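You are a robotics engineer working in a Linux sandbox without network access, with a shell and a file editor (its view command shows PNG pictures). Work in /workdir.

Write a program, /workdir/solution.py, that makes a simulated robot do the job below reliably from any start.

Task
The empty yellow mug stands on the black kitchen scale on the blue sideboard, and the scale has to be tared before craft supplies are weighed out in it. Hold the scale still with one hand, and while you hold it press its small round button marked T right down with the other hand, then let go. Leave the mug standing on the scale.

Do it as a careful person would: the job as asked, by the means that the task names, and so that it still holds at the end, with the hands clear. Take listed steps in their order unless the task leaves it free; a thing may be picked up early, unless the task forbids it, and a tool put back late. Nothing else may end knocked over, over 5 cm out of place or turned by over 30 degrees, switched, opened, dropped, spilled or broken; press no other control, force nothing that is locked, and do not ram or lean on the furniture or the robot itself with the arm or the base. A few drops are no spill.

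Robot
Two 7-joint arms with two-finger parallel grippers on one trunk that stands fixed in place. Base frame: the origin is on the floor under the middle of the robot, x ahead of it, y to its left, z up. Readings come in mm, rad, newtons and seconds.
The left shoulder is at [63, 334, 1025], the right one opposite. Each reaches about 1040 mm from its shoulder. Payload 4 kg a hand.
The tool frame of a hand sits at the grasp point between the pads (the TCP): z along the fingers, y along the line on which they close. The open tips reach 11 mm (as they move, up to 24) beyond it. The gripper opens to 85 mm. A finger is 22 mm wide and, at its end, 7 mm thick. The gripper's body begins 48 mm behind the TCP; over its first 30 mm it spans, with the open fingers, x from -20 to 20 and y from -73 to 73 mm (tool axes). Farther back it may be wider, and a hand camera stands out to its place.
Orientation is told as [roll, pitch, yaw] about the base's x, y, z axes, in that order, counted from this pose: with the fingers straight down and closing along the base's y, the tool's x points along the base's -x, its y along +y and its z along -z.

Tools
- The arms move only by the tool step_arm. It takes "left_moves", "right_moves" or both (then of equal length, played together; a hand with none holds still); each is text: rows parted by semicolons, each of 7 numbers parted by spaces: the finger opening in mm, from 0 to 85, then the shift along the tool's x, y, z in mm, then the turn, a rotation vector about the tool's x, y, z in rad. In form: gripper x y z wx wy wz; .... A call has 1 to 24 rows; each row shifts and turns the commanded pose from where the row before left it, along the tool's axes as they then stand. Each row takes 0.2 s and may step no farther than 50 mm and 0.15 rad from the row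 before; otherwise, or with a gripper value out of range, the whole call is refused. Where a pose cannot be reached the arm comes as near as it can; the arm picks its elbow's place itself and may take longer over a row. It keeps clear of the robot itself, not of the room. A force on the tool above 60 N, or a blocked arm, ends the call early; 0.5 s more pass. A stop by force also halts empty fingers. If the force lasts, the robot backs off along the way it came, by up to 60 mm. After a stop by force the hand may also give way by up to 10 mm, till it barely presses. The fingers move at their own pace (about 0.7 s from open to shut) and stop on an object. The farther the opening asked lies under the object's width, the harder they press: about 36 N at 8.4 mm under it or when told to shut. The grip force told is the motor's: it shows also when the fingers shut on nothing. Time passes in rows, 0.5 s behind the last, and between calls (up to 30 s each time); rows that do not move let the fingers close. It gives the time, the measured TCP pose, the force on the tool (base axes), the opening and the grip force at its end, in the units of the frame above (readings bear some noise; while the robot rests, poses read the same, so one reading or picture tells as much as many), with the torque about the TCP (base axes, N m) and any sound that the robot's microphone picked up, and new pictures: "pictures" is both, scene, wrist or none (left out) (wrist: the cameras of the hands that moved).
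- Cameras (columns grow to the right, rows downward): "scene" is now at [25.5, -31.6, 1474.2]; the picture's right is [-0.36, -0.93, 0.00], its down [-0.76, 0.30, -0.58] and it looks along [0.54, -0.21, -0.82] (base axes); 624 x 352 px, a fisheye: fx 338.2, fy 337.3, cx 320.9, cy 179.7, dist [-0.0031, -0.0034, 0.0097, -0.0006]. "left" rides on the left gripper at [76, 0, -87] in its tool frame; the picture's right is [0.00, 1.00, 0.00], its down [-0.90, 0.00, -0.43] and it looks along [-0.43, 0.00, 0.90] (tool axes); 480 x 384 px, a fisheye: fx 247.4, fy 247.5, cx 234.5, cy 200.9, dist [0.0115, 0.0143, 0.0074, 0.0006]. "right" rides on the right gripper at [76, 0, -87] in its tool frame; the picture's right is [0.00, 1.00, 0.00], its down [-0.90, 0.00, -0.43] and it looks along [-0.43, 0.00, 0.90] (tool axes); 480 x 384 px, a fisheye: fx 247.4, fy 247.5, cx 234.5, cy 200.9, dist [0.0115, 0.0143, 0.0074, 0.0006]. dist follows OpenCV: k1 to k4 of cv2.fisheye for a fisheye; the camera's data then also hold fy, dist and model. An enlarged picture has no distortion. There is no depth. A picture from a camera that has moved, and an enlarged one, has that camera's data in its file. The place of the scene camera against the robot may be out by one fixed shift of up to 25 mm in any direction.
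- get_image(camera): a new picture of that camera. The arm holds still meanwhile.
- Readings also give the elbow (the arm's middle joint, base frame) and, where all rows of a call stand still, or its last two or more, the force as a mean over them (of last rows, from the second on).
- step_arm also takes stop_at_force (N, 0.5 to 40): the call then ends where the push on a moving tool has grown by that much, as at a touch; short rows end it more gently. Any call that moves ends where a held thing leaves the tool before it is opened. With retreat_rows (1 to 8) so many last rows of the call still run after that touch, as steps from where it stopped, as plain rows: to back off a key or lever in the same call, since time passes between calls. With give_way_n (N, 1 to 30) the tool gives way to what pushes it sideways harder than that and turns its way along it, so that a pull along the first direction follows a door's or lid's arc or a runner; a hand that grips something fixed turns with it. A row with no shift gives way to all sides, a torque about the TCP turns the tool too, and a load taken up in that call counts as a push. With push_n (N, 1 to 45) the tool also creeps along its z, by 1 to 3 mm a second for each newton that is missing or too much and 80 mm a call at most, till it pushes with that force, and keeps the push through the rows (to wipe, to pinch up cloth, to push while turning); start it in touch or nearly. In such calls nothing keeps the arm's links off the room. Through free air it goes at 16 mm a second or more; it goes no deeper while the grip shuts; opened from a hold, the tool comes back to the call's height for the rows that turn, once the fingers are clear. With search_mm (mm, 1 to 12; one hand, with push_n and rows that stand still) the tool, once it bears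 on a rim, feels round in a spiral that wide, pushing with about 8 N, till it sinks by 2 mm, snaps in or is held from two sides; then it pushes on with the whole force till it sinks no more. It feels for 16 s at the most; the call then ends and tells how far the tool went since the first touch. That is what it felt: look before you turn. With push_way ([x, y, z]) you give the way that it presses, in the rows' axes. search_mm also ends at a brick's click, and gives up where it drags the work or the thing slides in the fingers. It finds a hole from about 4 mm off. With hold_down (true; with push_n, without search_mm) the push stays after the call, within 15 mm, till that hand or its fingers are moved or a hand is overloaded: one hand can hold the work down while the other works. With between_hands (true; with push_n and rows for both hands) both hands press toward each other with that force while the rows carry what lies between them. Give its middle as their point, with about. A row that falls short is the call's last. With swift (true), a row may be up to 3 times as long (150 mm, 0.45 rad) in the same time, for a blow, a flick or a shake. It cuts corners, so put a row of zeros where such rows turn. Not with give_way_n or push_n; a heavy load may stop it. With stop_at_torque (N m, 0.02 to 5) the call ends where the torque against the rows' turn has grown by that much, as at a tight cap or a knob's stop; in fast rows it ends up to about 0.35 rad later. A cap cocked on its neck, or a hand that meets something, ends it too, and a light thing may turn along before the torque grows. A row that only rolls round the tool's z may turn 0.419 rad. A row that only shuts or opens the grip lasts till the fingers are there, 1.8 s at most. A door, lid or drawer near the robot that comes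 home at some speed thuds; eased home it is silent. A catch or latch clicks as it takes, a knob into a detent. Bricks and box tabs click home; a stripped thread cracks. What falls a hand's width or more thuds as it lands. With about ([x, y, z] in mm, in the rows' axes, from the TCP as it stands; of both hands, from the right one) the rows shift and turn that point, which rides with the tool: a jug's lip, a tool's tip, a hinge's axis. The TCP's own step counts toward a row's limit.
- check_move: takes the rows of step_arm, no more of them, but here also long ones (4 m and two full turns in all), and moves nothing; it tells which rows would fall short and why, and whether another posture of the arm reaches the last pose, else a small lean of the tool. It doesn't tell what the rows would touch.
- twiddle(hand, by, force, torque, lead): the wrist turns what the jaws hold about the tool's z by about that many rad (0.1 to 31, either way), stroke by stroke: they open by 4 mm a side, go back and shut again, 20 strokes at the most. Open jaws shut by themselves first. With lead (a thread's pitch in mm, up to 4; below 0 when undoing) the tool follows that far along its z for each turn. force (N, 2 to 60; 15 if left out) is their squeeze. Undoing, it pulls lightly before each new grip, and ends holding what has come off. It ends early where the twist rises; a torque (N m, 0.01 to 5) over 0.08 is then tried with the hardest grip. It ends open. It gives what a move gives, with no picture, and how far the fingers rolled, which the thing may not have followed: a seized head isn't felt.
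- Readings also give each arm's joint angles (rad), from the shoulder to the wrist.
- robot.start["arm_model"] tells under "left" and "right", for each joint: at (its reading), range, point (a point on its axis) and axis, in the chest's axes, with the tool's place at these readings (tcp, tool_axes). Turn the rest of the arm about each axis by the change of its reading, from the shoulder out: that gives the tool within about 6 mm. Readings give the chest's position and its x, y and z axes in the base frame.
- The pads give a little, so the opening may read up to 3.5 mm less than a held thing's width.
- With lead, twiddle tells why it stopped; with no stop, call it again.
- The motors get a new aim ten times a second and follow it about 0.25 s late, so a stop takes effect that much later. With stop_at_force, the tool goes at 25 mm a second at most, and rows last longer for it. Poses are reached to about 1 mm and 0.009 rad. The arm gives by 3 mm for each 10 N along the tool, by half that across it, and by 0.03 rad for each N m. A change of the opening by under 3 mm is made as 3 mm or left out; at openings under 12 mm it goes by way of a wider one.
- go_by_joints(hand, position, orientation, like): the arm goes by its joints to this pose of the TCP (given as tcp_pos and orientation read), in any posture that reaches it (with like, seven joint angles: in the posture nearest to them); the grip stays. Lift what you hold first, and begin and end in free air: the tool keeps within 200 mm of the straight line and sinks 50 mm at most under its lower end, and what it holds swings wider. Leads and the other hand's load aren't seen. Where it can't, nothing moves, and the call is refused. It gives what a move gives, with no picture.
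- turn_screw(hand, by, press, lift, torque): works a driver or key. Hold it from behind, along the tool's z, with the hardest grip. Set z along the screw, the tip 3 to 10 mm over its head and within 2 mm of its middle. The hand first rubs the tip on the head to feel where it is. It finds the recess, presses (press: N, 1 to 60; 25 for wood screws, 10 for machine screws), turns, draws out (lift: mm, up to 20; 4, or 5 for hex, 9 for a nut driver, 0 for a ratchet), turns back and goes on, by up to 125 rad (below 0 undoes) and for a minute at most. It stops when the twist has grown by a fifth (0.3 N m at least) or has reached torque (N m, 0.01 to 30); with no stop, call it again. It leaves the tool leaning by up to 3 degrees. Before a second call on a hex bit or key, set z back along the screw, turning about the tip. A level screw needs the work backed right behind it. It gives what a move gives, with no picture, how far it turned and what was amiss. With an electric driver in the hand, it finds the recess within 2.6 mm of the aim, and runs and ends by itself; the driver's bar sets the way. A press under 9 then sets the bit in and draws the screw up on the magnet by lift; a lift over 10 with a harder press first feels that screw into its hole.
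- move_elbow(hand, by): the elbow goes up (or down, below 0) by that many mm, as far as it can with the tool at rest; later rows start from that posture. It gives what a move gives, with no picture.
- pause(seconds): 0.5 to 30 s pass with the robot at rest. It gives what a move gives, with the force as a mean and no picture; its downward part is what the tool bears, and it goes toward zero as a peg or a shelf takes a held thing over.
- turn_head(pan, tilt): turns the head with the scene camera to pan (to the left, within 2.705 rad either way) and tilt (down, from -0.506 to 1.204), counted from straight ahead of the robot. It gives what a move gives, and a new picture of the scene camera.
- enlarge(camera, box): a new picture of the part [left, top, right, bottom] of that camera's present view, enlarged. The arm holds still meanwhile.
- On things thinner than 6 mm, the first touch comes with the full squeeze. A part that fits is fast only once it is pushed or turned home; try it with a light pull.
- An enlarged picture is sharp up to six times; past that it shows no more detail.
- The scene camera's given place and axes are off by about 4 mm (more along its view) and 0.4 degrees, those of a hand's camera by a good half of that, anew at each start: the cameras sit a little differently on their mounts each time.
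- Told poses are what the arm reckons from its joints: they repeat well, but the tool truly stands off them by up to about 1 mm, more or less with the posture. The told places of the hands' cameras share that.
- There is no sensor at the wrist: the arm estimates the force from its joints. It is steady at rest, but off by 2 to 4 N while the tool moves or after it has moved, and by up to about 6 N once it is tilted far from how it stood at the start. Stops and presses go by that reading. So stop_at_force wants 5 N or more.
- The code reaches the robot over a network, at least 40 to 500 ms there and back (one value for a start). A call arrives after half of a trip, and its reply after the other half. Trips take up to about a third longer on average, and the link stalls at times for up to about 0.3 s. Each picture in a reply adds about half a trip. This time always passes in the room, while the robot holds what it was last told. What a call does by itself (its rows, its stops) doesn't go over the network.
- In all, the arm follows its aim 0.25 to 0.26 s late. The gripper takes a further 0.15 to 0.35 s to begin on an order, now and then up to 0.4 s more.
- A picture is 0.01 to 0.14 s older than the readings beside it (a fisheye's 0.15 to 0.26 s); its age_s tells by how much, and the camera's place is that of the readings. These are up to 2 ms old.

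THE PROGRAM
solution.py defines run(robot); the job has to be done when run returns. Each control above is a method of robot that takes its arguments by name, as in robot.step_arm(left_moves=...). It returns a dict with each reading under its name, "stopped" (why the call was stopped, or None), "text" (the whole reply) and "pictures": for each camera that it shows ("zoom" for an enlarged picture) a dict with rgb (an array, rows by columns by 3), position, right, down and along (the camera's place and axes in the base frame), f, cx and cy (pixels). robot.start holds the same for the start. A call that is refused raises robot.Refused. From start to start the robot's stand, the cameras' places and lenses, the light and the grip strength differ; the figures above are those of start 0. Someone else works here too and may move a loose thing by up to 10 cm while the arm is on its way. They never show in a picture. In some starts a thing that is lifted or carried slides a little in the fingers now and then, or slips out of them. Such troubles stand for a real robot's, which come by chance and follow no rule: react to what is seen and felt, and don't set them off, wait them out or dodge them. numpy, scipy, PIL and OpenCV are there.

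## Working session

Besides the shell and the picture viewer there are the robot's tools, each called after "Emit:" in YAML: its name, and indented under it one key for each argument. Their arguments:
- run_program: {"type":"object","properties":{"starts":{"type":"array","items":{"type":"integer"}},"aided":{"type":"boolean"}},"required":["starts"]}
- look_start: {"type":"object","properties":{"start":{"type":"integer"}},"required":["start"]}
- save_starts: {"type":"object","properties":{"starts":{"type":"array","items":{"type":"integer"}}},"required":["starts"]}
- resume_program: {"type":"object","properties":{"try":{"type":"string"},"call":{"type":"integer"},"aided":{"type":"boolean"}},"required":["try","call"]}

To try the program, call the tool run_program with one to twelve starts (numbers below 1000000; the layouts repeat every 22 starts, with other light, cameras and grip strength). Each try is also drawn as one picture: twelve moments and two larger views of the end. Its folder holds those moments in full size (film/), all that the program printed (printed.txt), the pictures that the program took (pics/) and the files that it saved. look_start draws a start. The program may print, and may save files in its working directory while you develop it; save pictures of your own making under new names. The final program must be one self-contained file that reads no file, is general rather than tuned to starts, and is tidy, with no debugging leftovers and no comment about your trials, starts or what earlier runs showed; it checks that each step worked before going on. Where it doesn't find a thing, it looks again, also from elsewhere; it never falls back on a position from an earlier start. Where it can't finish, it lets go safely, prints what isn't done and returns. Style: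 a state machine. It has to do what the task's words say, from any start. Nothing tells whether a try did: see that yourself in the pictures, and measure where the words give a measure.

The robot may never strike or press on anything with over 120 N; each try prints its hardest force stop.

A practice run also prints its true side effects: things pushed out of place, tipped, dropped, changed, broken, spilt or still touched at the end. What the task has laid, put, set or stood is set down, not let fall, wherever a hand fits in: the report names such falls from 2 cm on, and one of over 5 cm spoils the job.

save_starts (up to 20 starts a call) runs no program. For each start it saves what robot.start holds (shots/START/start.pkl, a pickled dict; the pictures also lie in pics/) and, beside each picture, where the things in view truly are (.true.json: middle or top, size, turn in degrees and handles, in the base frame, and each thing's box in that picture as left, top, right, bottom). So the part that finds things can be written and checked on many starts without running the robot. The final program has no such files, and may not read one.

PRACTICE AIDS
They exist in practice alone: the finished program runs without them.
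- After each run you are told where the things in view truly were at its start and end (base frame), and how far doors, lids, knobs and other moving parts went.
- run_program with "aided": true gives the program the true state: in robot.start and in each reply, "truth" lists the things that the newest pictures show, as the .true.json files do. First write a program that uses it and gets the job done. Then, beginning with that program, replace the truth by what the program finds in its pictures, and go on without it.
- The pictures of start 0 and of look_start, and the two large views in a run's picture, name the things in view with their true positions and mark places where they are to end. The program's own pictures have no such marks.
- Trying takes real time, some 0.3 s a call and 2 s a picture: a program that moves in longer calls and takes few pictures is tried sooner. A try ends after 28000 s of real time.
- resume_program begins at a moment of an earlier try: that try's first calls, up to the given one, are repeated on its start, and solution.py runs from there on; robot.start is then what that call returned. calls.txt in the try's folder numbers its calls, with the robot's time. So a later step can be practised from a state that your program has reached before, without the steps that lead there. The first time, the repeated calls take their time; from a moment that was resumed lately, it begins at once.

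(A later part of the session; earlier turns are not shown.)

Emit:
run_program:
  starts: [100,101,102,103,104,105,106,107,108,109,110,111]

```text
start 100: the program ran to its end; ended at 40 s after 37 calls; force stops 0; side effects: none; picture: runs/010_start100/film.png
truly, at the start (base frame, mm): kitchen scale middle [668.0, -30.0, 829.0], turned -90.0 degrees; kitchen scale tare button middle [582.0, -85.0, 839.0], slid to -0.0 (shut 0.0, open 2.0); thread spool middle [598.0, 120.0, 841.0], turned 90.0 degrees; thread spool middle [598.0, 220.0, 841.0], turned 90.0 degrees; thread spool middle [633.0, 170.0, 841.0], turned 90.0 degrees
truly, at the end (base frame, mm): kitchen scale middle [668.0, -30.0, 829.0], turned -90.0 degrees; kitchen scale tare button middle [582.0, -85.0, 839.0], slid to -0.0 (shut 0.0, open 2.0); thread spool middle [598.0, 120.0, 841.0], turned 90.0 degrees; thread spool middle [598.0, 220.0, 841.0], turned 90.0 degrees; thread spool middle [633.0, 170.0, 841.0], turned 90.0 degrees
truly, parts that move: kitchen scale tare button slides from 0 (shut) to 2 (open) mm: -0 at the start, -0 to 2 on the way, -0 at the end; dial turns from 0 (shut) to 355 (open) degrees: 0 at the start, 0 to 0 on the way, 0 at the end; top craft sideboard drawer slides from 0 (shut) to 368 (open) mm: 0 at the start, 0 to 0 on the way, 0 at the end; right craft sideboard door turns from 0 (shut) to 108 (open) degrees: 0 at the start, 0 to 0 on the way, 0 at the end
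Done: the scale reads 0 g with the mug on it, and the hands are clear.

start 101: the program ran to its end; ended at 46 s after 36 calls; force stops 0; side effects: none; picture: runs/010_start101/film.png
truly, at the start (base frame, mm): kitchen scale middle [668.0, 70.0, 829.0], turned -90.0 degrees; kitchen scale tare button middle [582.0, 15.0, 839.0], slid to -0.0 (shut 0.0, open 2.0); thread spool middle [598.0, 220.0, 841.0], turned 90.0 degrees; thread spool middle [598.0, 320.0, 841.0], turned 90.0 degrees
truly, at the end (base frame, mm): kitchen scale middle [668.0, 70.0, 829.0], turned -90.0 degrees; kitchen scale tare button middle [582.0, 15.0, 839.0], slid to -0.0 (shut 0.0, open 2.0); thread spool middle [598.0, 220.0, 841.0], turned 90.0 degrees; thread spool middle [598.0, 320.0, 841.0], turned 90.0 degrees
truly, parts that move: kitchen scale tare button slides from 0 (shut) to 2 (open) mm: -0 at the start, -0 to 2 on the way, -0 at the end; dial turns from 0 (shut) to 355 (open) degrees: 0 at the start, 0 to 0 on the way, 0 at the end; top craft sideboard drawer slides from 0 (shut) to 368 (open) mm: 0 at the start, 0 to 0 on the way, 0 at the end; right craft sideboard door turns from 0 (shut) to 108 (open) degrees: 0 at the start, 0 to 0 on the way, 0 at the end
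Done: the scale reads 0 g with the mug on it, and the hands are clear.

start 102: the program ran to its end; ended at 50 s after 37 calls; force stops 0; side effects: none; picture: runs/010_start102/film.png
truly, at the start (base frame, mm): kitchen scale middle [668.0, 20.0, 829.0], turned -90.0 degrees; kitchen scale tare button middle [582.0, -35.0, 839.0], slid to -0.0 (shut 0.0, open 2.0); thread spool middle [598.0, 170.0, 841.0], turned 90.0 degrees; thread spool middle [598.0, 270.0, 841.0], turned 90.0 degrees; thread spool middle [633.0, 220.0, 841.0], turned 90.0 degrees; mug middle [686.0, 38.0, 885.0], turned 90.0 degrees; tape measure middle [638.0, 380.0, 853.0], turned -90.0 degrees
truly, at the end (base frame, mm): kitchen scale middle [668.0, 20.0, 829.0], turned -90.0 degrees; kitchen scale tare button middle [582.0, -35.0, 839.0], slid to -0.0 (shut 0.0, open 2.0); thread spool middle [598.0, 170.0, 841.0], turned 90.0 degrees; thread spool middle [598.0, 270.0, 841.0], turned 90.0 degrees; thread spool middle [633.0, 220.0, 841.0], turned 90.0 degrees; mug middle [686.0, 38.0, 885.0], turned 90.0 degrees; tape measure middle [638.0, 380.0, 853.0], turned -90.0 degrees
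truly, parts that move: kitchen scale tare button slides from 0 (shut) to 2 (open) mm: -0 at the start, -0 to 2 on the way, -0 at the end; dial turns from 0 (shut) to 355 (open) degrees: 0 at the start, 0 to 0 on the way, 0 at the end; top craft sideboard drawer slides from 0 (shut) to 368 (open) mm: 0 at the start, 0 to 0 on the way, 0 at the end
Done: the scale reads 0 g with the mug on it, and the hands are clear.

start 103: the program ran to its end; ended at 40 s after 37 calls; force stops 0; side effects: none; picture: runs/010_start103/film.png
truly, at the start (base frame, mm): kitchen scale middle [668.0, 70.0, 829.0], turned -90.0 degrees; kitchen scale tare button middle [582.0, 15.0, 839.0], slid to -0.0 (shut 0.0, open 2.0); thread spool middle [598.0, 220.0, 841.0], turned 90.0 degrees; thread spool middle [598.0, 320.0, 841.0], turned 90.0 degrees; thread spool middle [633.0, 270.0, 841.0], turned 90.0 degrees; mug middle [686.0, 88.0, 885.0], turned 90.0 degrees; tape measure middle [638.0, 430.0, 853.0], turned -90.0 degrees
truly, at the end (base frame, mm): kitchen scale middle [668.0, 70.0, 829.0], turned -90.0 degrees; kitchen scale tare button middle [582.0, 15.0, 839.0], slid to -0.0 (shut 0.0, open 2.0); thread spool middle [598.0, 220.0, 841.0], turned 90.0 degrees; thread spool middle [598.0, 320.0, 841.0], turned 90.0 degrees; thread spool middle [633.0, 270.0, 841.0], turned 90.0 degrees; mug middle [686.0, 88.0, 885.0], turned 90.0 degrees; tape measure middle [638.0, 430.0, 853.0], turned -90.0 degrees
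truly, parts that move: kitchen scale tare button slides from 0 (shut) to 2 (open) mm: -0 at the start, -0 to 2 on the way, -0 at the end; dial turns from 0 (shut) to 355 (open) degrees: 0 at the start, 0 to 0 on the way, 0 at the end; top craft sideboard drawer slides from 0 (shut) to 368 (open) mm: 0 at the start, 0 to 0 on the way, 0 at the end
Done: the scale reads 0 g with the mug on it, and the hands are clear.

start 104: the program ran to its end; ended at 37 s after 37 calls; force stops 0; side effects: none; picture: runs/010_start104/film.png
truly, at the start (base frame, mm): kitchen scale middle [668.0, 20.0, 829.0], turned -90.0 degrees; kitchen scale tare button middle [582.0, -35.0, 839.0], slid to -0.0 (shut 0.0, open 2.0); thread spool middle [598.0, 170.0, 841.0], turned 90.0 degrees; thread spool middle [598.0, 270.0, 841.0], turned 90.0 degrees; thread spool middle [633.0, 220.0, 841.0], turned 90.0 degrees; mug middle [686.0, 38.0, 885.0], turned 90.0 degrees; tape measure middle [638.0, 380.0, 853.0], turned -90.0 degrees
truly, at the end (base frame, mm): kitchen scale middle [668.0, 20.0, 829.0], turned -90.0 degrees; kitchen scale tare button middle [582.0, -35.0, 839.0], slid to -0.0 (shut 0.0, open 2.0); thread spool middle [598.0, 170.0, 841.0], turned 90.0 degrees; thread spool middle [598.0, 270.0, 841.0], turned 90.0 degrees; thread spool middle [633.0, 220.0, 841.0], turned 90.0 degrees; mug middle [686.0, 38.0, 885.0], turned 90.0 degrees; tape measure middle [638.0, 380.0, 853.0], turned -90.0 degrees
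truly, parts that move: kitchen scale tare button slides from 0 (shut) to 2 (open) mm: -0 at the start, -0 to 2 on the way, -0 at the end; dial turns from 0 (shut) to 355 (open) degrees: 0 at the start, 0 to 0 on the way, 0 at the end; top craft sideboard drawer slides from 0 (shut) to 368 (open) mm: 0 at the start, 0 to 0 on the way, 0 at the end; right craft sideboard door turns from 0 (shut) to 108 (open) degrees: 0 at the start, 0 to 0 on the way, 0 at the end
Done: the scale reads 0 g with the mug on it, and the hands are clear.

start 105: the program ran to its end; ended at 32 s after 37 calls; force stops 0; side effects: none; picture: runs/010_start105/film.png
truly, at the start (base frame, mm): kitchen scale middle [668.0, 20.0, 829.0], turned -90.0 degrees; kitchen scale tare button middle [582.0, -35.0, 839.0], slid to -0.0 (shut 0.0, open 2.0); thread spool middle [598.0, 170.0, 841.0], turned 90.0 degrees; thread spool middle [598.0, 270.0, 841.0], turned 90.0 degrees; thread spool middle [633.0, 220.0, 841.0], turned 90.0 degrees; mug middle [686.0, 38.0, 885.0], turned 90.0 degrees; tape measure middle [638.0, 380.0, 853.0], turned -90.0 degrees
truly, at the end (base frame, mm): kitchen scale middle [668.0, 20.0, 829.0], turned -90.0 degrees; kitchen scale tare button middle [582.0, -35.0, 839.0], slid to -0.0 (shut 0.0, open 2.0); thread spool middle [598.0, 170.0, 841.0], turned 90.0 degrees; thread spool middle [598.0, 270.0, 841.0], turned 90.0 degrees; thread spool middle [633.0, 220.0, 841.0], turned 90.0 degrees; mug middle [686.0, 38.0, 885.0], turned 90.0 degrees; tape measure middle [638.0, 380.0, 853.0], turned -90.0 degrees
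truly, parts that move: kitchen scale tare button slides from 0 (shut) to 2 (open) mm: -0 at the start, -0 to 2 on the way, -0 at the end; dial turns from 0 (shut) to 355 (open) degrees: 0 at the start, 0 to 0 on the way, 0 at the end; top craft sideboard drawer slides from 0 (shut) to 368 (open) mm: 0 at the start, 0 to 0 on the way, 0 at the end; right craft sideboard door turns from 0 (shut) to 108 (open) degrees: 0 at the start, 0 to 0 on the way, 0 at the end
Done: the scale reads 0 g with the mug on it, and the hands are clear.

start 106: the program ran to its end; ended at 35 s after 37 calls; force stops 0; side effects: none; picture: runs/010_start106/film.png
truly, at the start (base frame, mm): kitchen scale middle [668.0, 20.0, 829.0], turned -90.0 degrees; kitchen scale tare button middle [582.0, -35.0, 839.0], slid to -0.0 (shut 0.0, open 2.0); thread spool middle [598.0, 170.0, 841.0], turned 90.0 degrees; thread spool middle [598.0, 270.0, 841.0], turned 90.0 degrees; thread spool middle [633.0, 220.0, 841.0], turned 90.0 degrees
truly, at the end (base frame, mm): kitchen scale middle [668.0, 20.0, 829.0], turned -90.0 degrees; kitchen scale tare button middle [582.0, -35.0, 839.0], slid to -0.0 (shut 0.0, open 2.0); thread spool middle [598.0, 170.0, 841.0], turned 90.0 degrees; thread spool middle [598.0, 270.0, 841.0], turned 90.0 degrees; thread spool middle [633.0, 220.0, 841.0], turned 90.0 degrees
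truly, parts that move: kitchen scale tare button slides from 0 (shut) to 2 (open) mm: -0 at the start, -0 to 2 on the way, -0 at the end; dial turns from 0 (shut) to 355 (open) degrees: 0 at the start, 0 to 0 on the way, 0 at the end; top craft sideboard drawer slides from 0 (shut) to 368 (open) mm: 0 at the start, 0 to 0 on the way, 0 at the end; right craft sideboard door turns from 0 (shut) to 108 (open) degrees: 0 at the start, 0 to 0 on the way, 0 at the end
Done: the scale reads 0 g with the mug on it, and the hands are clear.

start 107: the program ran to its end; ended at 42 s after 37 calls; force stops 0; side effects: none; picture: runs/010_start107/film.png
truly, at the start (base frame, mm): kitchen scale middle [668.0, 20.0, 829.0], turned -90.0 degrees; kitchen scale tare button middle [582.0, -35.0, 839.0], slid to -0.0 (shut 0.0, open 2.0); thread spool middle [598.0, 170.0, 841.0], turned 90.0 degrees; thread spool middle [598.0, 270.0, 841.0], turned 90.0 degrees; thread spool middle [633.0, 220.0, 841.0], turned 90.0 degrees; mug middle [686.0, 38.0, 885.0], turned 90.0 degrees
truly, at the end (base frame, mm): kitchen scale middle [668.0, 20.0, 829.0], turned -90.0 degrees; kitchen scale tare button middle [582.0, -35.0, 839.0], slid to -0.0 (shut 0.0, open 2.0); thread spool middle [598.0, 170.0, 841.0], turned 90.0 degrees; thread spool middle [598.0, 270.0, 841.0], turned 90.0 degrees; thread spool middle [633.0, 220.0, 841.0], turned 90.0 degrees; mug middle [686.0, 38.0, 885.0], turned 90.0 degrees
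truly, parts that move: kitchen scale tare button slides from 0 (shut) to 2 (open) mm: -0 at the start, -0 to 2 on the way, -0 at the end; dial turns from 0 (shut) to 355 (open) degrees: 0 at the start, 0 to 0 on the way, 0 at the end; top craft sideboard drawer slides from 0 (shut) to 368 (open) mm: 0 at the start, 0 to 0 on the way, 0 at the end; right craft sideboard door turns from 0 (shut) to 108 (open) degrees: 0 at the start, 0 to 0 on the way, 0 at the end
Done: the scale reads 0 g with the mug on it, and the hands are clear.

start 108: the program ran to its end; ended at 38 s after 36 calls; force stops 0; side effects: none; picture: runs/010_start108/film.png
truly, at the start (base frame, mm): kitchen scale middle [668.0, 20.0, 829.0], turned -90.0 degrees; kitchen scale tare button middle [582.0, -35.0, 839.0], slid to -0.0 (shut 0.0, open 2.0); thread spool middle [598.0, 170.0, 841.0], turned 90.0 degrees; thread spool middle [598.0, 270.0, 841.0], turned 90.0 degrees; thread spool middle [633.0, 220.0, 841.0], turned 90.0 degrees
truly, at the end (base frame, mm): kitchen scale middle [668.0, 20.0, 829.0], turned -90.0 degrees; kitchen scale tare button middle [582.0, -35.0, 839.0], slid to -0.0 (shut 0.0, open 2.0); thread spool middle [598.0, 170.0, 841.0], turned 90.0 degrees; thread spool middle [598.0, 270.0, 841.0], turned 90.0 degrees; thread spool middle [633.0, 220.0, 841.0], turned 90.0 degrees
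truly, parts that move: kitchen scale tare button slides from 0 (shut) to 2 (open) mm: -0 at the start, -0 to 2 on the way, -0 at the end; dial turns from 0 (shut) to 355 (open) degrees: 0 at the start, 0 to 0 on the way, 0 at the end; top craft sideboard drawer slides from 0 (shut) to 368 (open) mm: 0 at the start, 0 to 0 on the way, 0 at the end
Done: the scale reads 0 g with the mug on it, and the hands are clear.

start 109: the program ran to its end; ended at 45 s after 37 calls; force stops 0; side effects: none; picture: runs/010_start109/film.png
truly, at the start (base frame, mm): kitchen scale middle [668.0, 20.0, 829.0], turned -90.0 degrees; kitchen scale tare button middle [582.0, -35.0, 839.0], slid to -0.0 (shut 0.0, open 2.0); thread spool middle [598.0, 170.0, 841.0], turned 90.0 degrees; thread spool middle [598.0, 270.0, 841.0], turned 90.0 degrees; thread spool middle [633.0, 220.0, 841.0], turned 90.0 degrees; mug middle [686.0, 38.0, 885.0], turned 90.0 degrees; tape measure middle [638.0, 380.0, 853.0], turned -90.0 degrees
truly, at the end (base frame, mm): kitchen scale middle [668.0, 20.0, 829.0], turned -90.0 degrees; kitchen scale tare button middle [582.0, -35.0, 839.0], slid to -0.0 (shut 0.0, open 2.0); thread spool middle [598.0, 170.0, 841.0], turned 90.0 degrees; thread spool middle [598.0, 270.0, 841.0], turned 90.0 degrees; thread spool middle [633.0, 220.0, 841.0], turned 90.0 degrees; mug middle [686.0, 38.0, 885.0], turned 90.0 degrees; tape measure middle [638.0, 380.0, 853.0], turned -90.0 degrees
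truly, parts that move: kitchen scale tare button slides from 0 (shut) to 2 (open) mm: -0 at the start, -0 to 2 on the way, -0 at the end; dial turns from 0 (shut) to 355 (open) degrees: 0 at the start, 0 to 0 on the way, 0 at the end; top craft sideboard drawer slides from 0 (shut) to 368 (open) mm: 0 at the start, 0 to 0 on the way, 0 at the end; right craft sideboard door turns from 0 (shut) to 108 (open) degrees: 0 at the start, 0 to 0 on the way, 0 at the end
Done: the scale reads 0 g with the mug on it, and the hands are clear.

start 110: the program ran to its end; ended at 33 s after 37 calls; force stops 0; side effects: none; picture: runs/010_start110/film.png
truly, at the start (base frame, mm): kitchen scale middle [668.0, -30.0, 829.0], turned -90.0 degrees; kitchen scale tare button middle [582.0, -85.0, 839.0], slid to -0.0 (shut 0.0, open 2.0); thread spool middle [598.0, 120.0, 841.0], turned 90.0 degrees; thread spool middle [598.0, 220.0, 841.0], turned 90.0 degrees; thread spool middle [633.0, 170.0, 841.0], turned 90.0 degrees; tape measure middle [638.0, 330.0, 853.0], turned -90.0 degrees; mug middle [686.0, -12.0, 885.0], turned 90.0 degrees
truly, at the end (base frame, mm): kitchen scale middle [668.0, -30.0, 829.0], turned -90.0 degrees; kitchen scale tare button middle [582.0, -85.0, 839.0], slid to -0.0 (shut 0.0, open 2.0); thread spool middle [598.0, 120.0, 841.0], turned 90.0 degrees; thread spool middle [598.0, 220.0, 841.0], turned 90.0 degrees; thread spool middle [633.0, 170.0, 841.0], turned 90.0 degrees; tape measure middle [638.0, 330.0, 853.0], turned -90.0 degrees; mug middle [686.0, -12.0, 885.0], turned 90.0 degrees
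truly, parts that move: kitchen scale tare button slides from 0 (shut) to 2 (open) mm: -0 at the start, -0 to 2 on the way, -0 at the end; dial turns from 0 (shut) to 355 (open) degrees: 0 at the start, 0 to 0 on the way, 0 at the end; top craft sideboard drawer slides from 0 (shut) to 368 (open) mm: 0 at the start, 0 to 0 on the way, 0 at the end; right craft sideboard door turns from 0 (shut) to 108 (open) degrees: 0 at the start, 0 to 0 on the way, 0 at the end
Done: the scale reads 0 g with the mug on it, and the hands are clear.

start 111: the program ran to its end; ended at 44 s after 37 calls; force stops 0; side effects: none; picture: runs/010_start111/film.png
truly, at the start (base frame, mm): kitchen scale middle [668.0, 70.0, 829.0], turned -90.0 degrees; kitchen scale tare button middle [582.0, 15.0, 839.0], slid to -0.0 (shut 0.0, open 2.0); thread spool middle [598.0, 220.0, 841.0], turned 90.0 degrees; thread spool middle [598.0, 320.0, 841.0], turned 90.0 degrees; thread spool middle [633.0, 270.0, 841.0], turned 90.0 degrees; tape measure middle [638.0, 430.0, 853.0], turned -90.0 degrees; mug middle [686.0, 88.0, 885.0], turned 90.0 degrees
truly, at the end (base frame, mm): kitchen scale middle [668.0, 70.0, 829.0], turned -90.0 degrees; kitchen scale tare button middle [582.0, 15.0, 839.0], slid to -0.0 (shut 0.0, open 2.0); thread spool middle [598.0, 220.0, 841.0], turned 90.0 degrees; thread spool middle [598.0, 320.0, 841.0], turned 90.0 degrees; thread spool middle [633.0, 270.0, 841.0], turned 90.0 degrees; tape measure middle [638.0, 430.0, 853.0], turned -90.0 degrees; mug middle [686.0, 88.0, 885.0], turned 90.0 degrees
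truly, parts that move: kitchen scale tare button slides from 0 (shut) to 2 (open) mm: -0 at the start, -0 to 2 on the way, -0 at the end; dial turns from 0 (shut) to 355 (open) degrees: 0 at the start, 0 to 0 on the way, 0 at the end; top craft sideboard drawer slides from 0 (shut) to 368 (open) mm: 0 at the start, 0 to 0 on the way, 0 at the end; right craft sideboard door turns from 0 (shut) to 108 (open) degrees: 0 at the start, 0 to 0 on the way, 0 at the end
Done: the scale reads 0 g with the mug on it, and the hands are clear.
```

View /workdir/runs/010_start100/film.png

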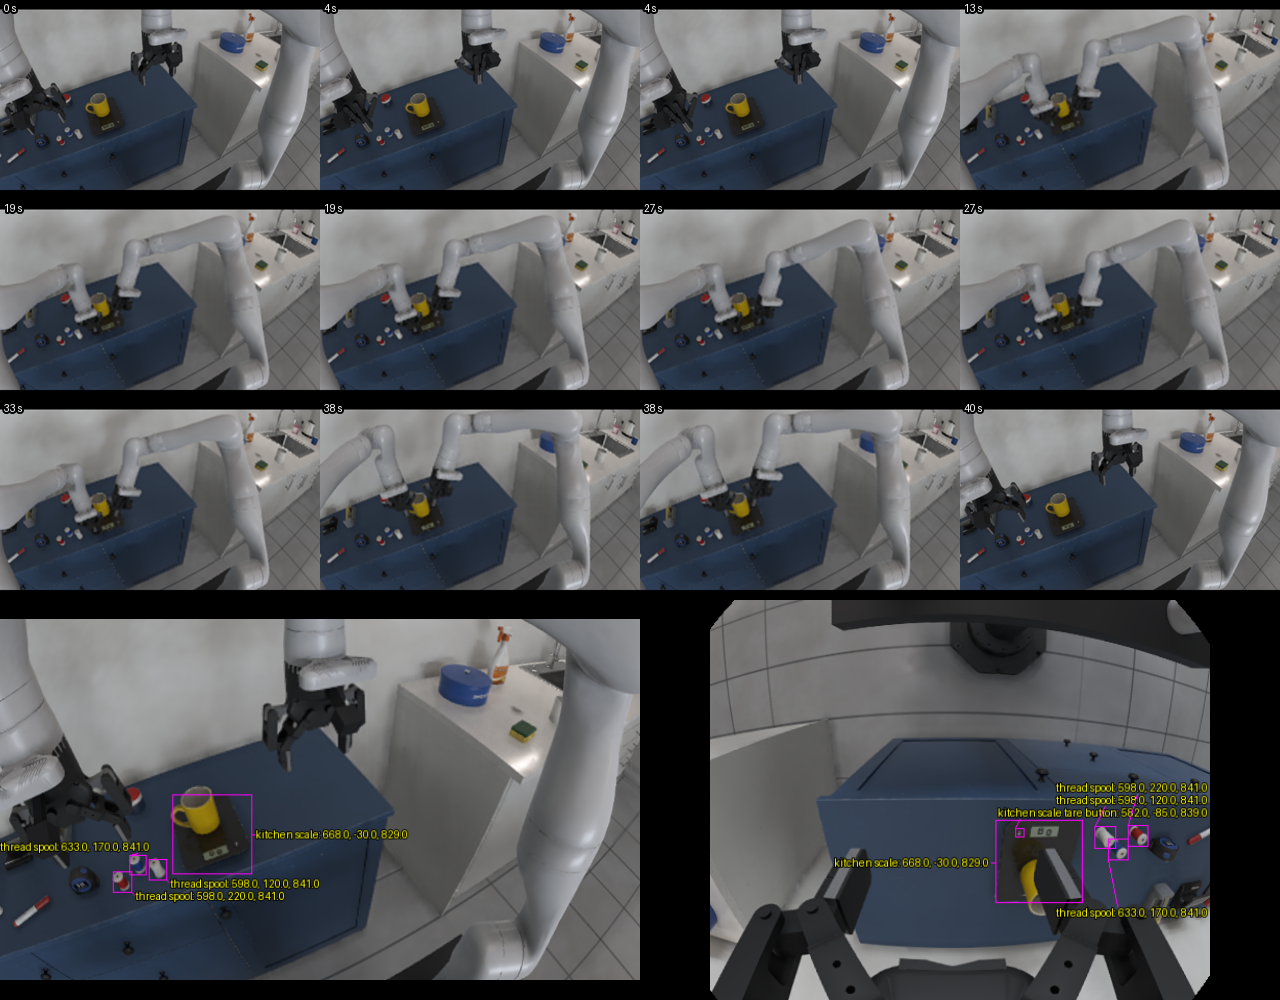

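```bash
cd /workdir && python3 audit.py 010; cat runs/010_start100/calls.txt | cut -c1-220; ls runs/010_start100 runs/010_start100/film
```

```text
1 1.6 s step_arm
2 2.0 s get_image
3 2.4 s enlarge
4 2.8 s get_image
5 3.2 s enlarge
6 3.7 s get_image
7 4.0 s enlarge
8 6.6 s step_arm
9 6.9 s get_image
10 7.3 s get_image
11 7.7 s enlarge
12 8.2 s enlarge
13 13.2 s step_arm
14 13.5 s get_image
15 13.9 s get_image
16 14.3 s enlarge
17 14.7 s enlarge
18 17.0 s step_arm
19 19.2 s step_arm
20 21.2 s step_arm
21 21.5 s get_image
22 21.9 s enlarge
23 24.2 s step_arm
24 26.6 s step_arm
25 28.9 s step_arm
26 30.1 s step_arm
27 31.1 s step_arm
28 32.8 s pause
29 33.1 s get_image
30 33.5 s enlarge
31 34.9 s step_arm
32 36.3 s step_arm
33 36.5 s get_image
34 37.0 s get_image
35 37.4 s enlarge
36 37.9 s enlarge
37 40.2 s step_arm
runs/010_start100:
calls.txt
film
film.png
pics
printed.txt
solution.py

runs/010_start100/film:
00_0s.png
01_4s.png
02_4s.png
03_13s.png
04_19s.png
05_19s.png
06_27s.png
07_27s.png
08_33s.png
09_38s.png
10_38s.png
11_40s.png
```

View /workdir/m.png

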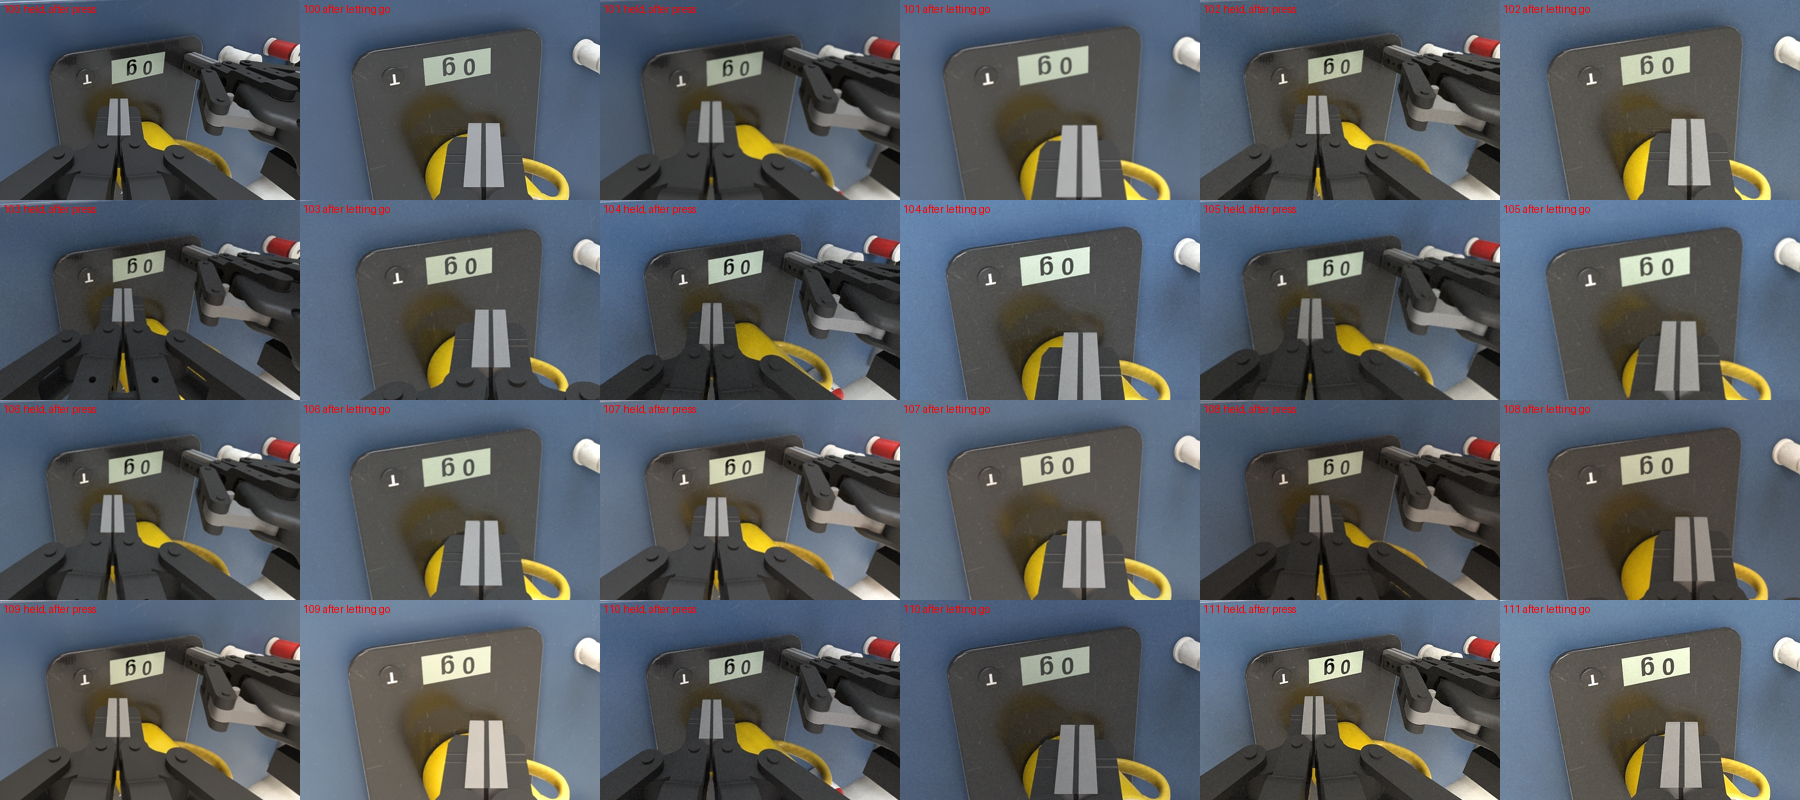

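View /workdir/runs/010_start100/film/06_27s.png

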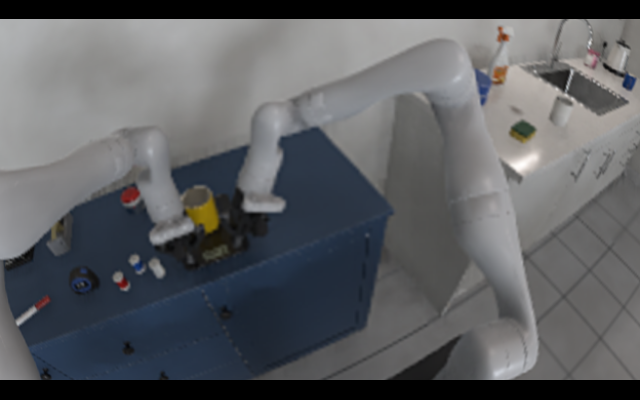

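Emit:
run_program:
  starts: [2202,33003,44004,55005,66006,77007,88008,99009,220010,440011,660000,880001]

```text
start 2202: the program ran to its end; ended at 34 s after 37 calls; force stops 0; side effects: none; picture: runs/011_start2202/film.png
truly, at the start (base frame, mm): kitchen scale middle [668.0, 20.0, 829.0], turned -90.0 degrees; kitchen scale tare button middle [582.0, -35.0, 839.0], slid to -0.0 (shut 0.0, open 2.0); thread spool middle [598.0, 170.0, 841.0], turned 90.0 degrees; thread spool middle [598.0, 270.0, 841.0], turned 90.0 degrees; thread spool middle [633.0, 220.0, 841.0], turned 90.0 degrees; mug middle [686.0, 38.0, 885.0], turned 90.0 degrees; tape measure middle [638.0, 380.0, 853.0], turned -90.0 degrees
truly, at the end (base frame, mm): kitchen scale middle [668.0, 20.0, 829.0], turned -90.0 degrees; kitchen scale tare button middle [582.0, -35.0, 839.0], slid to -0.0 (shut 0.0, open 2.0); thread spool middle [598.0, 170.0, 841.0], turned 90.0 degrees; thread spool middle [598.0, 270.0, 841.0], turned 90.0 degrees; thread spool middle [633.0, 220.0, 841.0], turned 90.0 degrees; mug middle [686.0, 38.0, 885.0], turned 90.0 degrees; tape measure middle [638.0, 380.0, 853.0], turned -90.0 degrees
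truly, parts that move: kitchen scale tare button slides from 0 (shut) to 2 (open) mm: -0 at the start, -0 to 2 on the way, -0 at the end; dial turns from 0 (shut) to 355 (open) degrees: 0 at the start, 0 to 0 on the way, 0 at the end; top craft sideboard drawer slides from 0 (shut) to 368 (open) mm: 0 at the start, 0 to 0 on the way, 0 at the end
Done: the scale reads 0 g with the mug on it, and the hands are clear.

start 33003: the program ran to its end; ended at 47 s after 37 calls; force stops 0; side effects: none; picture: runs/011_start33003/film.png
truly, at the start (base frame, mm): kitchen scale middle [668.0, -30.0, 829.0], turned -90.0 degrees; kitchen scale tare button middle [582.0, -85.0, 839.0], slid to -0.0 (shut 0.0, open 2.0); thread spool middle [598.0, 120.0, 841.0], turned 90.0 degrees; thread spool middle [598.0, 220.0, 841.0], turned 90.0 degrees; thread spool middle [633.0, 170.0, 841.0], turned 90.0 degrees; mug middle [686.0, -12.0, 885.0], turned 90.0 degrees; tape measure middle [638.0, 330.0, 853.0], turned -90.0 degrees
truly, at the end (base frame, mm): kitchen scale middle [668.0, -30.0, 829.0], turned -90.0 degrees; kitchen scale tare button middle [582.0, -85.0, 839.0], slid to -0.0 (shut 0.0, open 2.0); thread spool middle [598.0, 120.0, 841.0], turned 90.0 degrees; thread spool middle [598.0, 220.0, 841.0], turned 90.0 degrees; thread spool middle [633.0, 170.0, 841.0], turned 90.0 degrees; mug middle [686.0, -12.0, 885.0], turned 90.0 degrees; tape measure middle [638.0, 330.0, 853.0], turned -90.0 degrees
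truly, parts that move: kitchen scale tare button slides from 0 (shut) to 2 (open) mm: -0 at the start, -0 to 2 on the way, -0 at the end; dial turns from 0 (shut) to 355 (open) degrees: 0 at the start, 0 to 0 on the way, 0 at the end; top craft sideboard drawer slides from 0 (shut) to 368 (open) mm: 0 at the start, 0 to 0 on the way, 0 at the end; right craft sideboard door turns from 0 (shut) to 108 (open) degrees: 0 at the start, 0 to 0 on the way, 0 at the end
Done: the scale reads 0 g with the mug on it, and the hands are clear.

start 44004: the program ran to its end; ended at 34 s after 37 calls; force stops 0; side effects: none; picture: runs/011_start44004/film.png
truly, at the start (base frame, mm): kitchen scale middle [668.0, 70.0, 829.0], turned -90.0 degrees; kitchen scale tare button middle [582.0, 15.0, 839.0], slid to -0.0 (shut 0.0, open 2.0); thread spool middle [598.0, 220.0, 841.0], turned 90.0 degrees; thread spool middle [598.0, 320.0, 841.0], turned 90.0 degrees; thread spool middle [633.0, 270.0, 841.0], turned 90.0 degrees; mug middle [686.0, 88.0, 885.0], turned 90.0 degrees; tape measure middle [638.0, 430.0, 853.0], turned -90.0 degrees
truly, at the end (base frame, mm): kitchen scale middle [668.0, 70.0, 829.0], turned -90.0 degrees; kitchen scale tare button middle [582.0, 15.0, 839.0], slid to -0.0 (shut 0.0, open 2.0); thread spool middle [598.0, 220.0, 841.0], turned 90.0 degrees; thread spool middle [598.0, 320.0, 841.0], turned 90.0 degrees; thread spool middle [633.0, 270.0, 841.0], turned 90.0 degrees; mug middle [686.0, 88.0, 885.0], turned 90.0 degrees; tape measure middle [638.0, 430.0, 853.0], turned -90.0 degrees
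truly, parts that move: kitchen scale tare button slides from 0 (shut) to 2 (open) mm: -0 at the start, -0 to 2 on the way, -0 at the end; dial turns from 0 (shut) to 355 (open) degrees: 0 at the start, 0 to 0 on the way, 0 at the end; top craft sideboard drawer slides from 0 (shut) to 368 (open) mm: 0 at the start, 0 to 0 on the way, 0 at the end
Done: the scale reads 0 g with the mug on it, and the hands are clear.

start 55005: the program ran to its end; ended at 45 s after 37 calls; force stops 0; side effects: none; picture: runs/011_start55005/film.png
truly, at the start (base frame, mm): kitchen scale middle [668.0, 20.0, 829.0], turned -90.0 degrees; kitchen scale tare button middle [582.0, -35.0, 839.0], slid to -0.0 (shut 0.0, open 2.0); thread spool middle [598.0, 170.0, 841.0], turned 90.0 degrees; thread spool middle [598.0, 270.0, 841.0], turned 90.0 degrees; thread spool middle [633.0, 220.0, 841.0], turned 90.0 degrees; mug middle [686.0, 38.0, 885.0], turned 90.0 degrees; tape measure middle [638.0, 380.0, 853.0], turned -90.0 degrees
truly, at the end (base frame, mm): kitchen scale middle [668.0, 20.0, 829.0], turned -90.0 degrees; kitchen scale tare button middle [582.0, -35.0, 839.0], slid to -0.0 (shut 0.0, open 2.0); thread spool middle [598.0, 170.0, 841.0], turned 90.0 degrees; thread spool middle [598.0, 270.0, 841.0], turned 90.0 degrees; thread spool middle [633.0, 220.0, 841.0], turned 90.0 degrees; mug middle [686.0, 38.0, 885.0], turned 90.0 degrees; tape measure middle [638.0, 380.0, 853.0], turned -90.0 degrees
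truly, parts that move: kitchen scale tare button slides from 0 (shut) to 2 (open) mm: -0 at the start, -0 to 2 on the way, -0 at the end; dial turns from 0 (shut) to 355 (open) degrees: 0 at the start, 0 to 0 on the way, 0 at the end; top craft sideboard drawer slides from 0 (shut) to 368 (open) mm: 0 at the start, 0 to 0 on the way, 0 at the end; right craft sideboard door turns from 0 (shut) to 108 (open) degrees: 0 at the start, 0 to 0 on the way, 0 at the end
Done: the scale reads 0 g with the mug on it, and the hands are clear.

start 66006: the program ran to its end; ended at 50 s after 37 calls; force stops 0; side effects: none; picture: runs/011_start66006/film.png
truly, at the start (base frame, mm): kitchen scale middle [668.0, -30.0, 829.0], turned -90.0 degrees; kitchen scale tare button middle [582.0, -85.0, 839.0], slid to -0.0 (shut 0.0, open 2.0); thread spool middle [598.0, 220.0, 841.0], turned 90.0 degrees; thread spool middle [598.0, 120.0, 841.0], turned 90.0 degrees; thread spool middle [633.0, 170.0, 841.0], turned 90.0 degrees; tape measure middle [638.0, 330.0, 853.0], turned -90.0 degrees; mug middle [686.0, -12.0, 885.0], turned 90.0 degrees
truly, at the end (base frame, mm): kitchen scale middle [668.0, -30.0, 829.0], turned -90.0 degrees; kitchen scale tare button middle [582.0, -85.0, 839.0], slid to -0.0 (shut 0.0, open 2.0); thread spool middle [598.0, 220.0, 841.0], turned 90.0 degrees; thread spool middle [598.0, 120.0, 841.0], turned 90.0 degrees; thread spool middle [633.0, 170.0, 841.0], turned 90.0 degrees; tape measure middle [638.0, 330.0, 853.0], turned -90.0 degrees; mug middle [686.0, -12.0, 885.0], turned 90.0 degrees
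truly, parts that move: kitchen scale tare button slides from 0 (shut) to 2 (open) mm: -0 at the start, -0 to 2 on the way, -0 at the end; dial turns from 0 (shut) to 355 (open) degrees: 0 at the start, 0 to 0 on the way, 0 at the end; top craft sideboard drawer slides from 0 (shut) to 368 (open) mm: 0 at the start, 0 to 0 on the way, 0 at the end; right craft sideboard door turns from 0 (shut) to 108 (open) degrees: 0 at the start, 0 to 0 on the way, 0 at the end
Done: the scale reads 0 g with the mug on it, and the hands are clear.

start 77007: the program ran to its end; ended at 35 s after 37 calls; force stops 0; side effects: none; picture: runs/011_start77007/film.png
truly, at the start (base frame, mm): kitchen scale middle [668.0, 70.0, 829.0], turned -90.0 degrees; kitchen scale tare button middle [582.0, 15.0, 839.0], slid to -0.0 (shut 0.0, open 2.0); thread spool middle [598.0, 220.0, 841.0], turned 90.0 degrees
truly, at the end (base frame, mm): kitchen scale middle [668.0, 70.0, 829.0], turned -90.0 degrees; kitchen scale tare button middle [582.0, 15.0, 839.0], slid to -0.0 (shut 0.0, open 2.0); thread spool middle [598.0, 220.0, 841.0], turned 90.0 degrees
truly, parts that move: kitchen scale tare button slides from 0 (shut) to 2 (open) mm: -0 at the start, -0 to 2 on the way, -0 at the end; dial turns from 0 (shut) to 355 (open) degrees: 0 at the start, 0 to 0 on the way, 0 at the end; top craft sideboard drawer slides from 0 (shut) to 368 (open) mm: 0 at the start, 0 to 0 on the way, 0 at the end
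Done: the scale reads 0 g with the mug on it, and the hands are clear.

start 88008: the program ran to its end; ended at 35 s after 37 calls; force stops 0; side effects: none; picture: runs/011_start88008/film.png
truly, at the start (base frame, mm): kitchen scale middle [668.0, 20.0, 829.0], turned -90.0 degrees; kitchen scale tare button middle [582.0, -35.0, 839.0], slid to -0.0 (shut 0.0, open 2.0); thread spool middle [598.0, 170.0, 841.0], turned 90.0 degrees; thread spool middle [598.0, 270.0, 841.0], turned 90.0 degrees; thread spool middle [633.0, 220.0, 841.0], turned 90.0 degrees; mug middle [686.0, 38.0, 885.0], turned 90.0 degrees; tape measure middle [638.0, 380.0, 853.0], turned -90.0 degrees
truly, at the end (base frame, mm): kitchen scale middle [668.0, 20.0, 829.0], turned -90.0 degrees; kitchen scale tare button middle [582.0, -35.0, 839.0], slid to -0.0 (shut 0.0, open 2.0); thread spool middle [598.0, 170.0, 841.0], turned 90.0 degrees; thread spool middle [598.0, 270.0, 841.0], turned 90.0 degrees; thread spool middle [633.0, 220.0, 841.0], turned 90.0 degrees; mug middle [686.0, 38.0, 885.0], turned 90.0 degrees; tape measure middle [638.0, 380.0, 853.0], turned -90.0 degrees
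truly, parts that move: kitchen scale tare button slides from 0 (shut) to 2 (open) mm: -0 at the start, -0 to 2 on the way, -0 at the end; dial turns from 0 (shut) to 355 (open) degrees: 0 at the start, 0 to 0 on the way, 0 at the end; top craft sideboard drawer slides from 0 (shut) to 368 (open) mm: 0 at the start, 0 to 0 on the way, 0 at the end; right craft sideboard door turns from 0 (shut) to 108 (open) degrees: 0 at the start, 0 to 0 on the way, 0 at the end
Done: the scale reads 0 g with the mug on it, and the hands are clear.

start 99009: the program ran to its end; ended at 37 s after 37 calls; force stops 0; side effects: none; picture: runs/011_start99009/film.png
truly, at the start (base frame, mm): kitchen scale middle [668.0, -30.0, 829.0], turned -90.0 degrees; kitchen scale tare button middle [582.0, -85.0, 839.0], slid to -0.0 (shut 0.0, open 2.0); thread spool middle [598.0, 220.0, 841.0], turned 90.0 degrees; thread spool middle [598.0, 120.0, 841.0], turned 90.0 degrees; thread spool middle [633.0, 170.0, 841.0], turned 90.0 degrees; tape measure middle [638.0, 330.0, 853.0], turned -90.0 degrees; mug middle [686.0, -12.0, 885.0], turned 90.0 degrees
truly, at the end (base frame, mm): kitchen scale middle [668.0, -30.0, 829.0], turned -90.0 degrees; kitchen scale tare button middle [582.0, -85.0, 839.0], slid to -0.0 (shut 0.0, open 2.0); thread spool middle [598.0, 220.0, 841.0], turned 90.0 degrees; thread spool middle [598.0, 120.0, 841.0], turned 90.0 degrees; thread spool middle [633.0, 170.0, 841.0], turned 90.0 degrees; tape measure middle [638.0, 330.0, 853.0], turned -90.0 degrees; mug middle [686.0, -12.0, 885.0], turned 90.0 degrees
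truly, parts that move: kitchen scale tare button slides from 0 (shut) to 2 (open) mm: -0 at the start, -0 to 2 on the way, -0 at the end; dial turns from 0 (shut) to 355 (open) degrees: 0 at the start, 0 to 0 on the way, 0 at the end; top craft sideboard drawer slides from 0 (shut) to 368 (open) mm: 0 at the start, 0 to 0 on the way, 0 at the end
Done: the scale reads 0 g with the mug on it, and the hands are clear.

start 220010: the program ran to its end; ended at 54 s after 37 calls; force stops 0; side effects: none; picture: runs/011_start220010/film.png
truly, at the start (base frame, mm): kitchen scale middle [668.0, 70.0, 829.0], turned -90.0 degrees; kitchen scale tare button middle [582.0, 15.0, 839.0], slid to -0.0 (shut 0.0, open 2.0); thread spool middle [598.0, 220.0, 841.0], turned 90.0 degrees; thread spool middle [598.0, 320.0, 841.0], turned 90.0 degrees; mug middle [686.0, 88.0, 885.0], turned 90.0 degrees; thread spool middle [633.0, 270.0, 841.0], turned 90.0 degrees
truly, at the end (base frame, mm): kitchen scale middle [668.0, 70.0, 829.0], turned -90.0 degrees; kitchen scale tare button middle [582.0, 15.0, 839.0], slid to -0.0 (shut 0.0, open 2.0); thread spool middle [598.0, 220.0, 841.0], turned 90.0 degrees; thread spool middle [598.0, 320.0, 841.0], turned 90.0 degrees; mug middle [686.0, 88.0, 885.0], turned 90.0 degrees; thread spool middle [633.0, 270.0, 841.0], turned 90.0 degrees
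truly, parts that move: kitchen scale tare button slides from 0 (shut) to 2 (open) mm: -0 at the start, -0 to 2 on the way, -0 at the end; dial turns from 0 (shut) to 355 (open) degrees: 0 at the start, 0 to 0 on the way, 0 at the end; top craft sideboard drawer slides from 0 (shut) to 368 (open) mm: 0 at the start, 0 to 0 on the way, 0 at the end; right craft sideboard door turns from 0 (shut) to 108 (open) degrees: 0 at the start, 0 to 0 on the way, 0 at the end
Done: the scale reads 0 g with the mug on it, and the hands are clear.

start 440011: the program ran to its end; ended at 34 s after 37 calls; force stops 0; side effects: none; picture: runs/011_start440011/film.png
truly, at the start (base frame, mm): kitchen scale middle [668.0, 20.0, 829.0], turned -90.0 degrees; kitchen scale tare button middle [582.0, -35.0, 839.0], slid to -0.0 (shut 0.0, open 2.0); mug middle [686.0, 38.0, 885.0], turned 90.0 degrees; thread spool middle [598.0, 170.0, 841.0], turned 90.0 degrees; thread spool middle [598.0, 270.0, 841.0], turned 90.0 degrees
truly, at the end (base frame, mm): kitchen scale middle [668.0, 20.0, 829.0], turned -90.0 degrees; kitchen scale tare button middle [582.0, -35.0, 839.0], slid to -0.0 (shut 0.0, open 2.0); mug middle [686.0, 38.0, 885.0], turned 90.0 degrees; thread spool middle [598.0, 170.0, 841.0], turned 90.0 degrees; thread spool middle [598.0, 270.0, 841.0], turned 90.0 degrees
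truly, parts that move: kitchen scale tare button slides from 0 (shut) to 2 (open) mm: -0 at the start, -0 to 2 on the way, -0 at the end; dial turns from 0 (shut) to 355 (open) degrees: 0 at the start, 0 to 0 on the way, 0 at the end; top craft sideboard drawer slides from 0 (shut) to 368 (open) mm: 0 at the start, 0 to 0 on the way, 0 at the end; right craft sideboard door turns from 0 (shut) to 108 (open) degrees: 0 at the start, 0 to 0 on the way, 0 at the end
Done: the scale reads 0 g with the mug on it, and the hands are clear.

start 660000: the program ran to its end; ended at 41 s after 37 calls; force stops 0; side effects: none; picture: runs/011_start660000/film.png
truly, at the start (base frame, mm): kitchen scale middle [668.0, -30.0, 829.0], turned -90.0 degrees; thread spool middle [598.0, 120.0, 841.0], turned 90.0 degrees; thread spool middle [598.0, 220.0, 841.0], turned 90.0 degrees; thread spool middle [633.0, 170.0, 841.0], turned 90.0 degrees
truly, at the end (base frame, mm): kitchen scale middle [668.0, -30.0, 829.0], turned -90.0 degrees; kitchen scale tare button middle [582.0, -85.0, 839.0], slid to -0.0 (shut 0.0, open 2.0); thread spool middle [598.0, 120.0, 841.0], turned 90.0 degrees; thread spool middle [598.0, 220.0, 841.0], turned 90.0 degrees; thread spool middle [633.0, 170.0, 841.0], turned 90.0 degrees
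truly, parts that move: kitchen scale tare button slides from 0 (shut) to 2 (open) mm: -0 at the start, -0 to 2 on the way, -0 at the end; dial turns from 0 (shut) to 355 (open) degrees: 0 at the start, 0 to 0 on the way, 0 at the end; top craft sideboard drawer slides from 0 (shut) to 368 (open) mm: 0 at the start, 0 to 0 on the way, 0 at the end; right craft sideboard door turns from 0 (shut) to 108 (open) degrees: 0 at the start, 0 to 0 on the way, 0 at the end
Done: the scale reads 0 g with the mug on it, and the hands are clear.

start 880001: the program ran to its end; ended at 36 s after 37 calls; force stops 0; side effects: none; picture: runs/011_start880001/film.png
truly, at the start (base frame, mm): kitchen scale middle [668.0, 70.0, 829.0], turned -90.0 degrees; kitchen scale tare button middle [582.0, 15.0, 839.0], slid to -0.0 (shut 0.0, open 2.0); thread spool middle [598.0, 220.0, 841.0], turned 90.0 degrees
truly, at the end (base frame, mm): kitchen scale middle [668.0, 70.0, 829.0], turned -90.0 degrees; kitchen scale tare button middle [582.0, 15.0, 839.0], slid to -0.0 (shut 0.0, open 2.0); thread spool middle [598.0, 220.0, 841.0], turned 90.0 degrees
truly, parts that move: kitchen scale tare button slides from 0 (shut) to 2 (open) mm: -0 at the start, -0 to 2 on the way, -0 at the end; dial turns from 0 (shut) to 355 (open) degrees: 0 at the start, 0 to 0 on the way, 0 at the end; top craft sideboard drawer slides from 0 (shut) to 368 (open) mm: 0 at the start, 0 to 0 on the way, 0 at the end; right craft sideboard door turns from 0 (shut) to 108 (open) degrees: 0 at the start, 0 to 0 on the way, 0 at the end
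Done: the scale reads 0 g with the mug on it, and the hands are clear.
```

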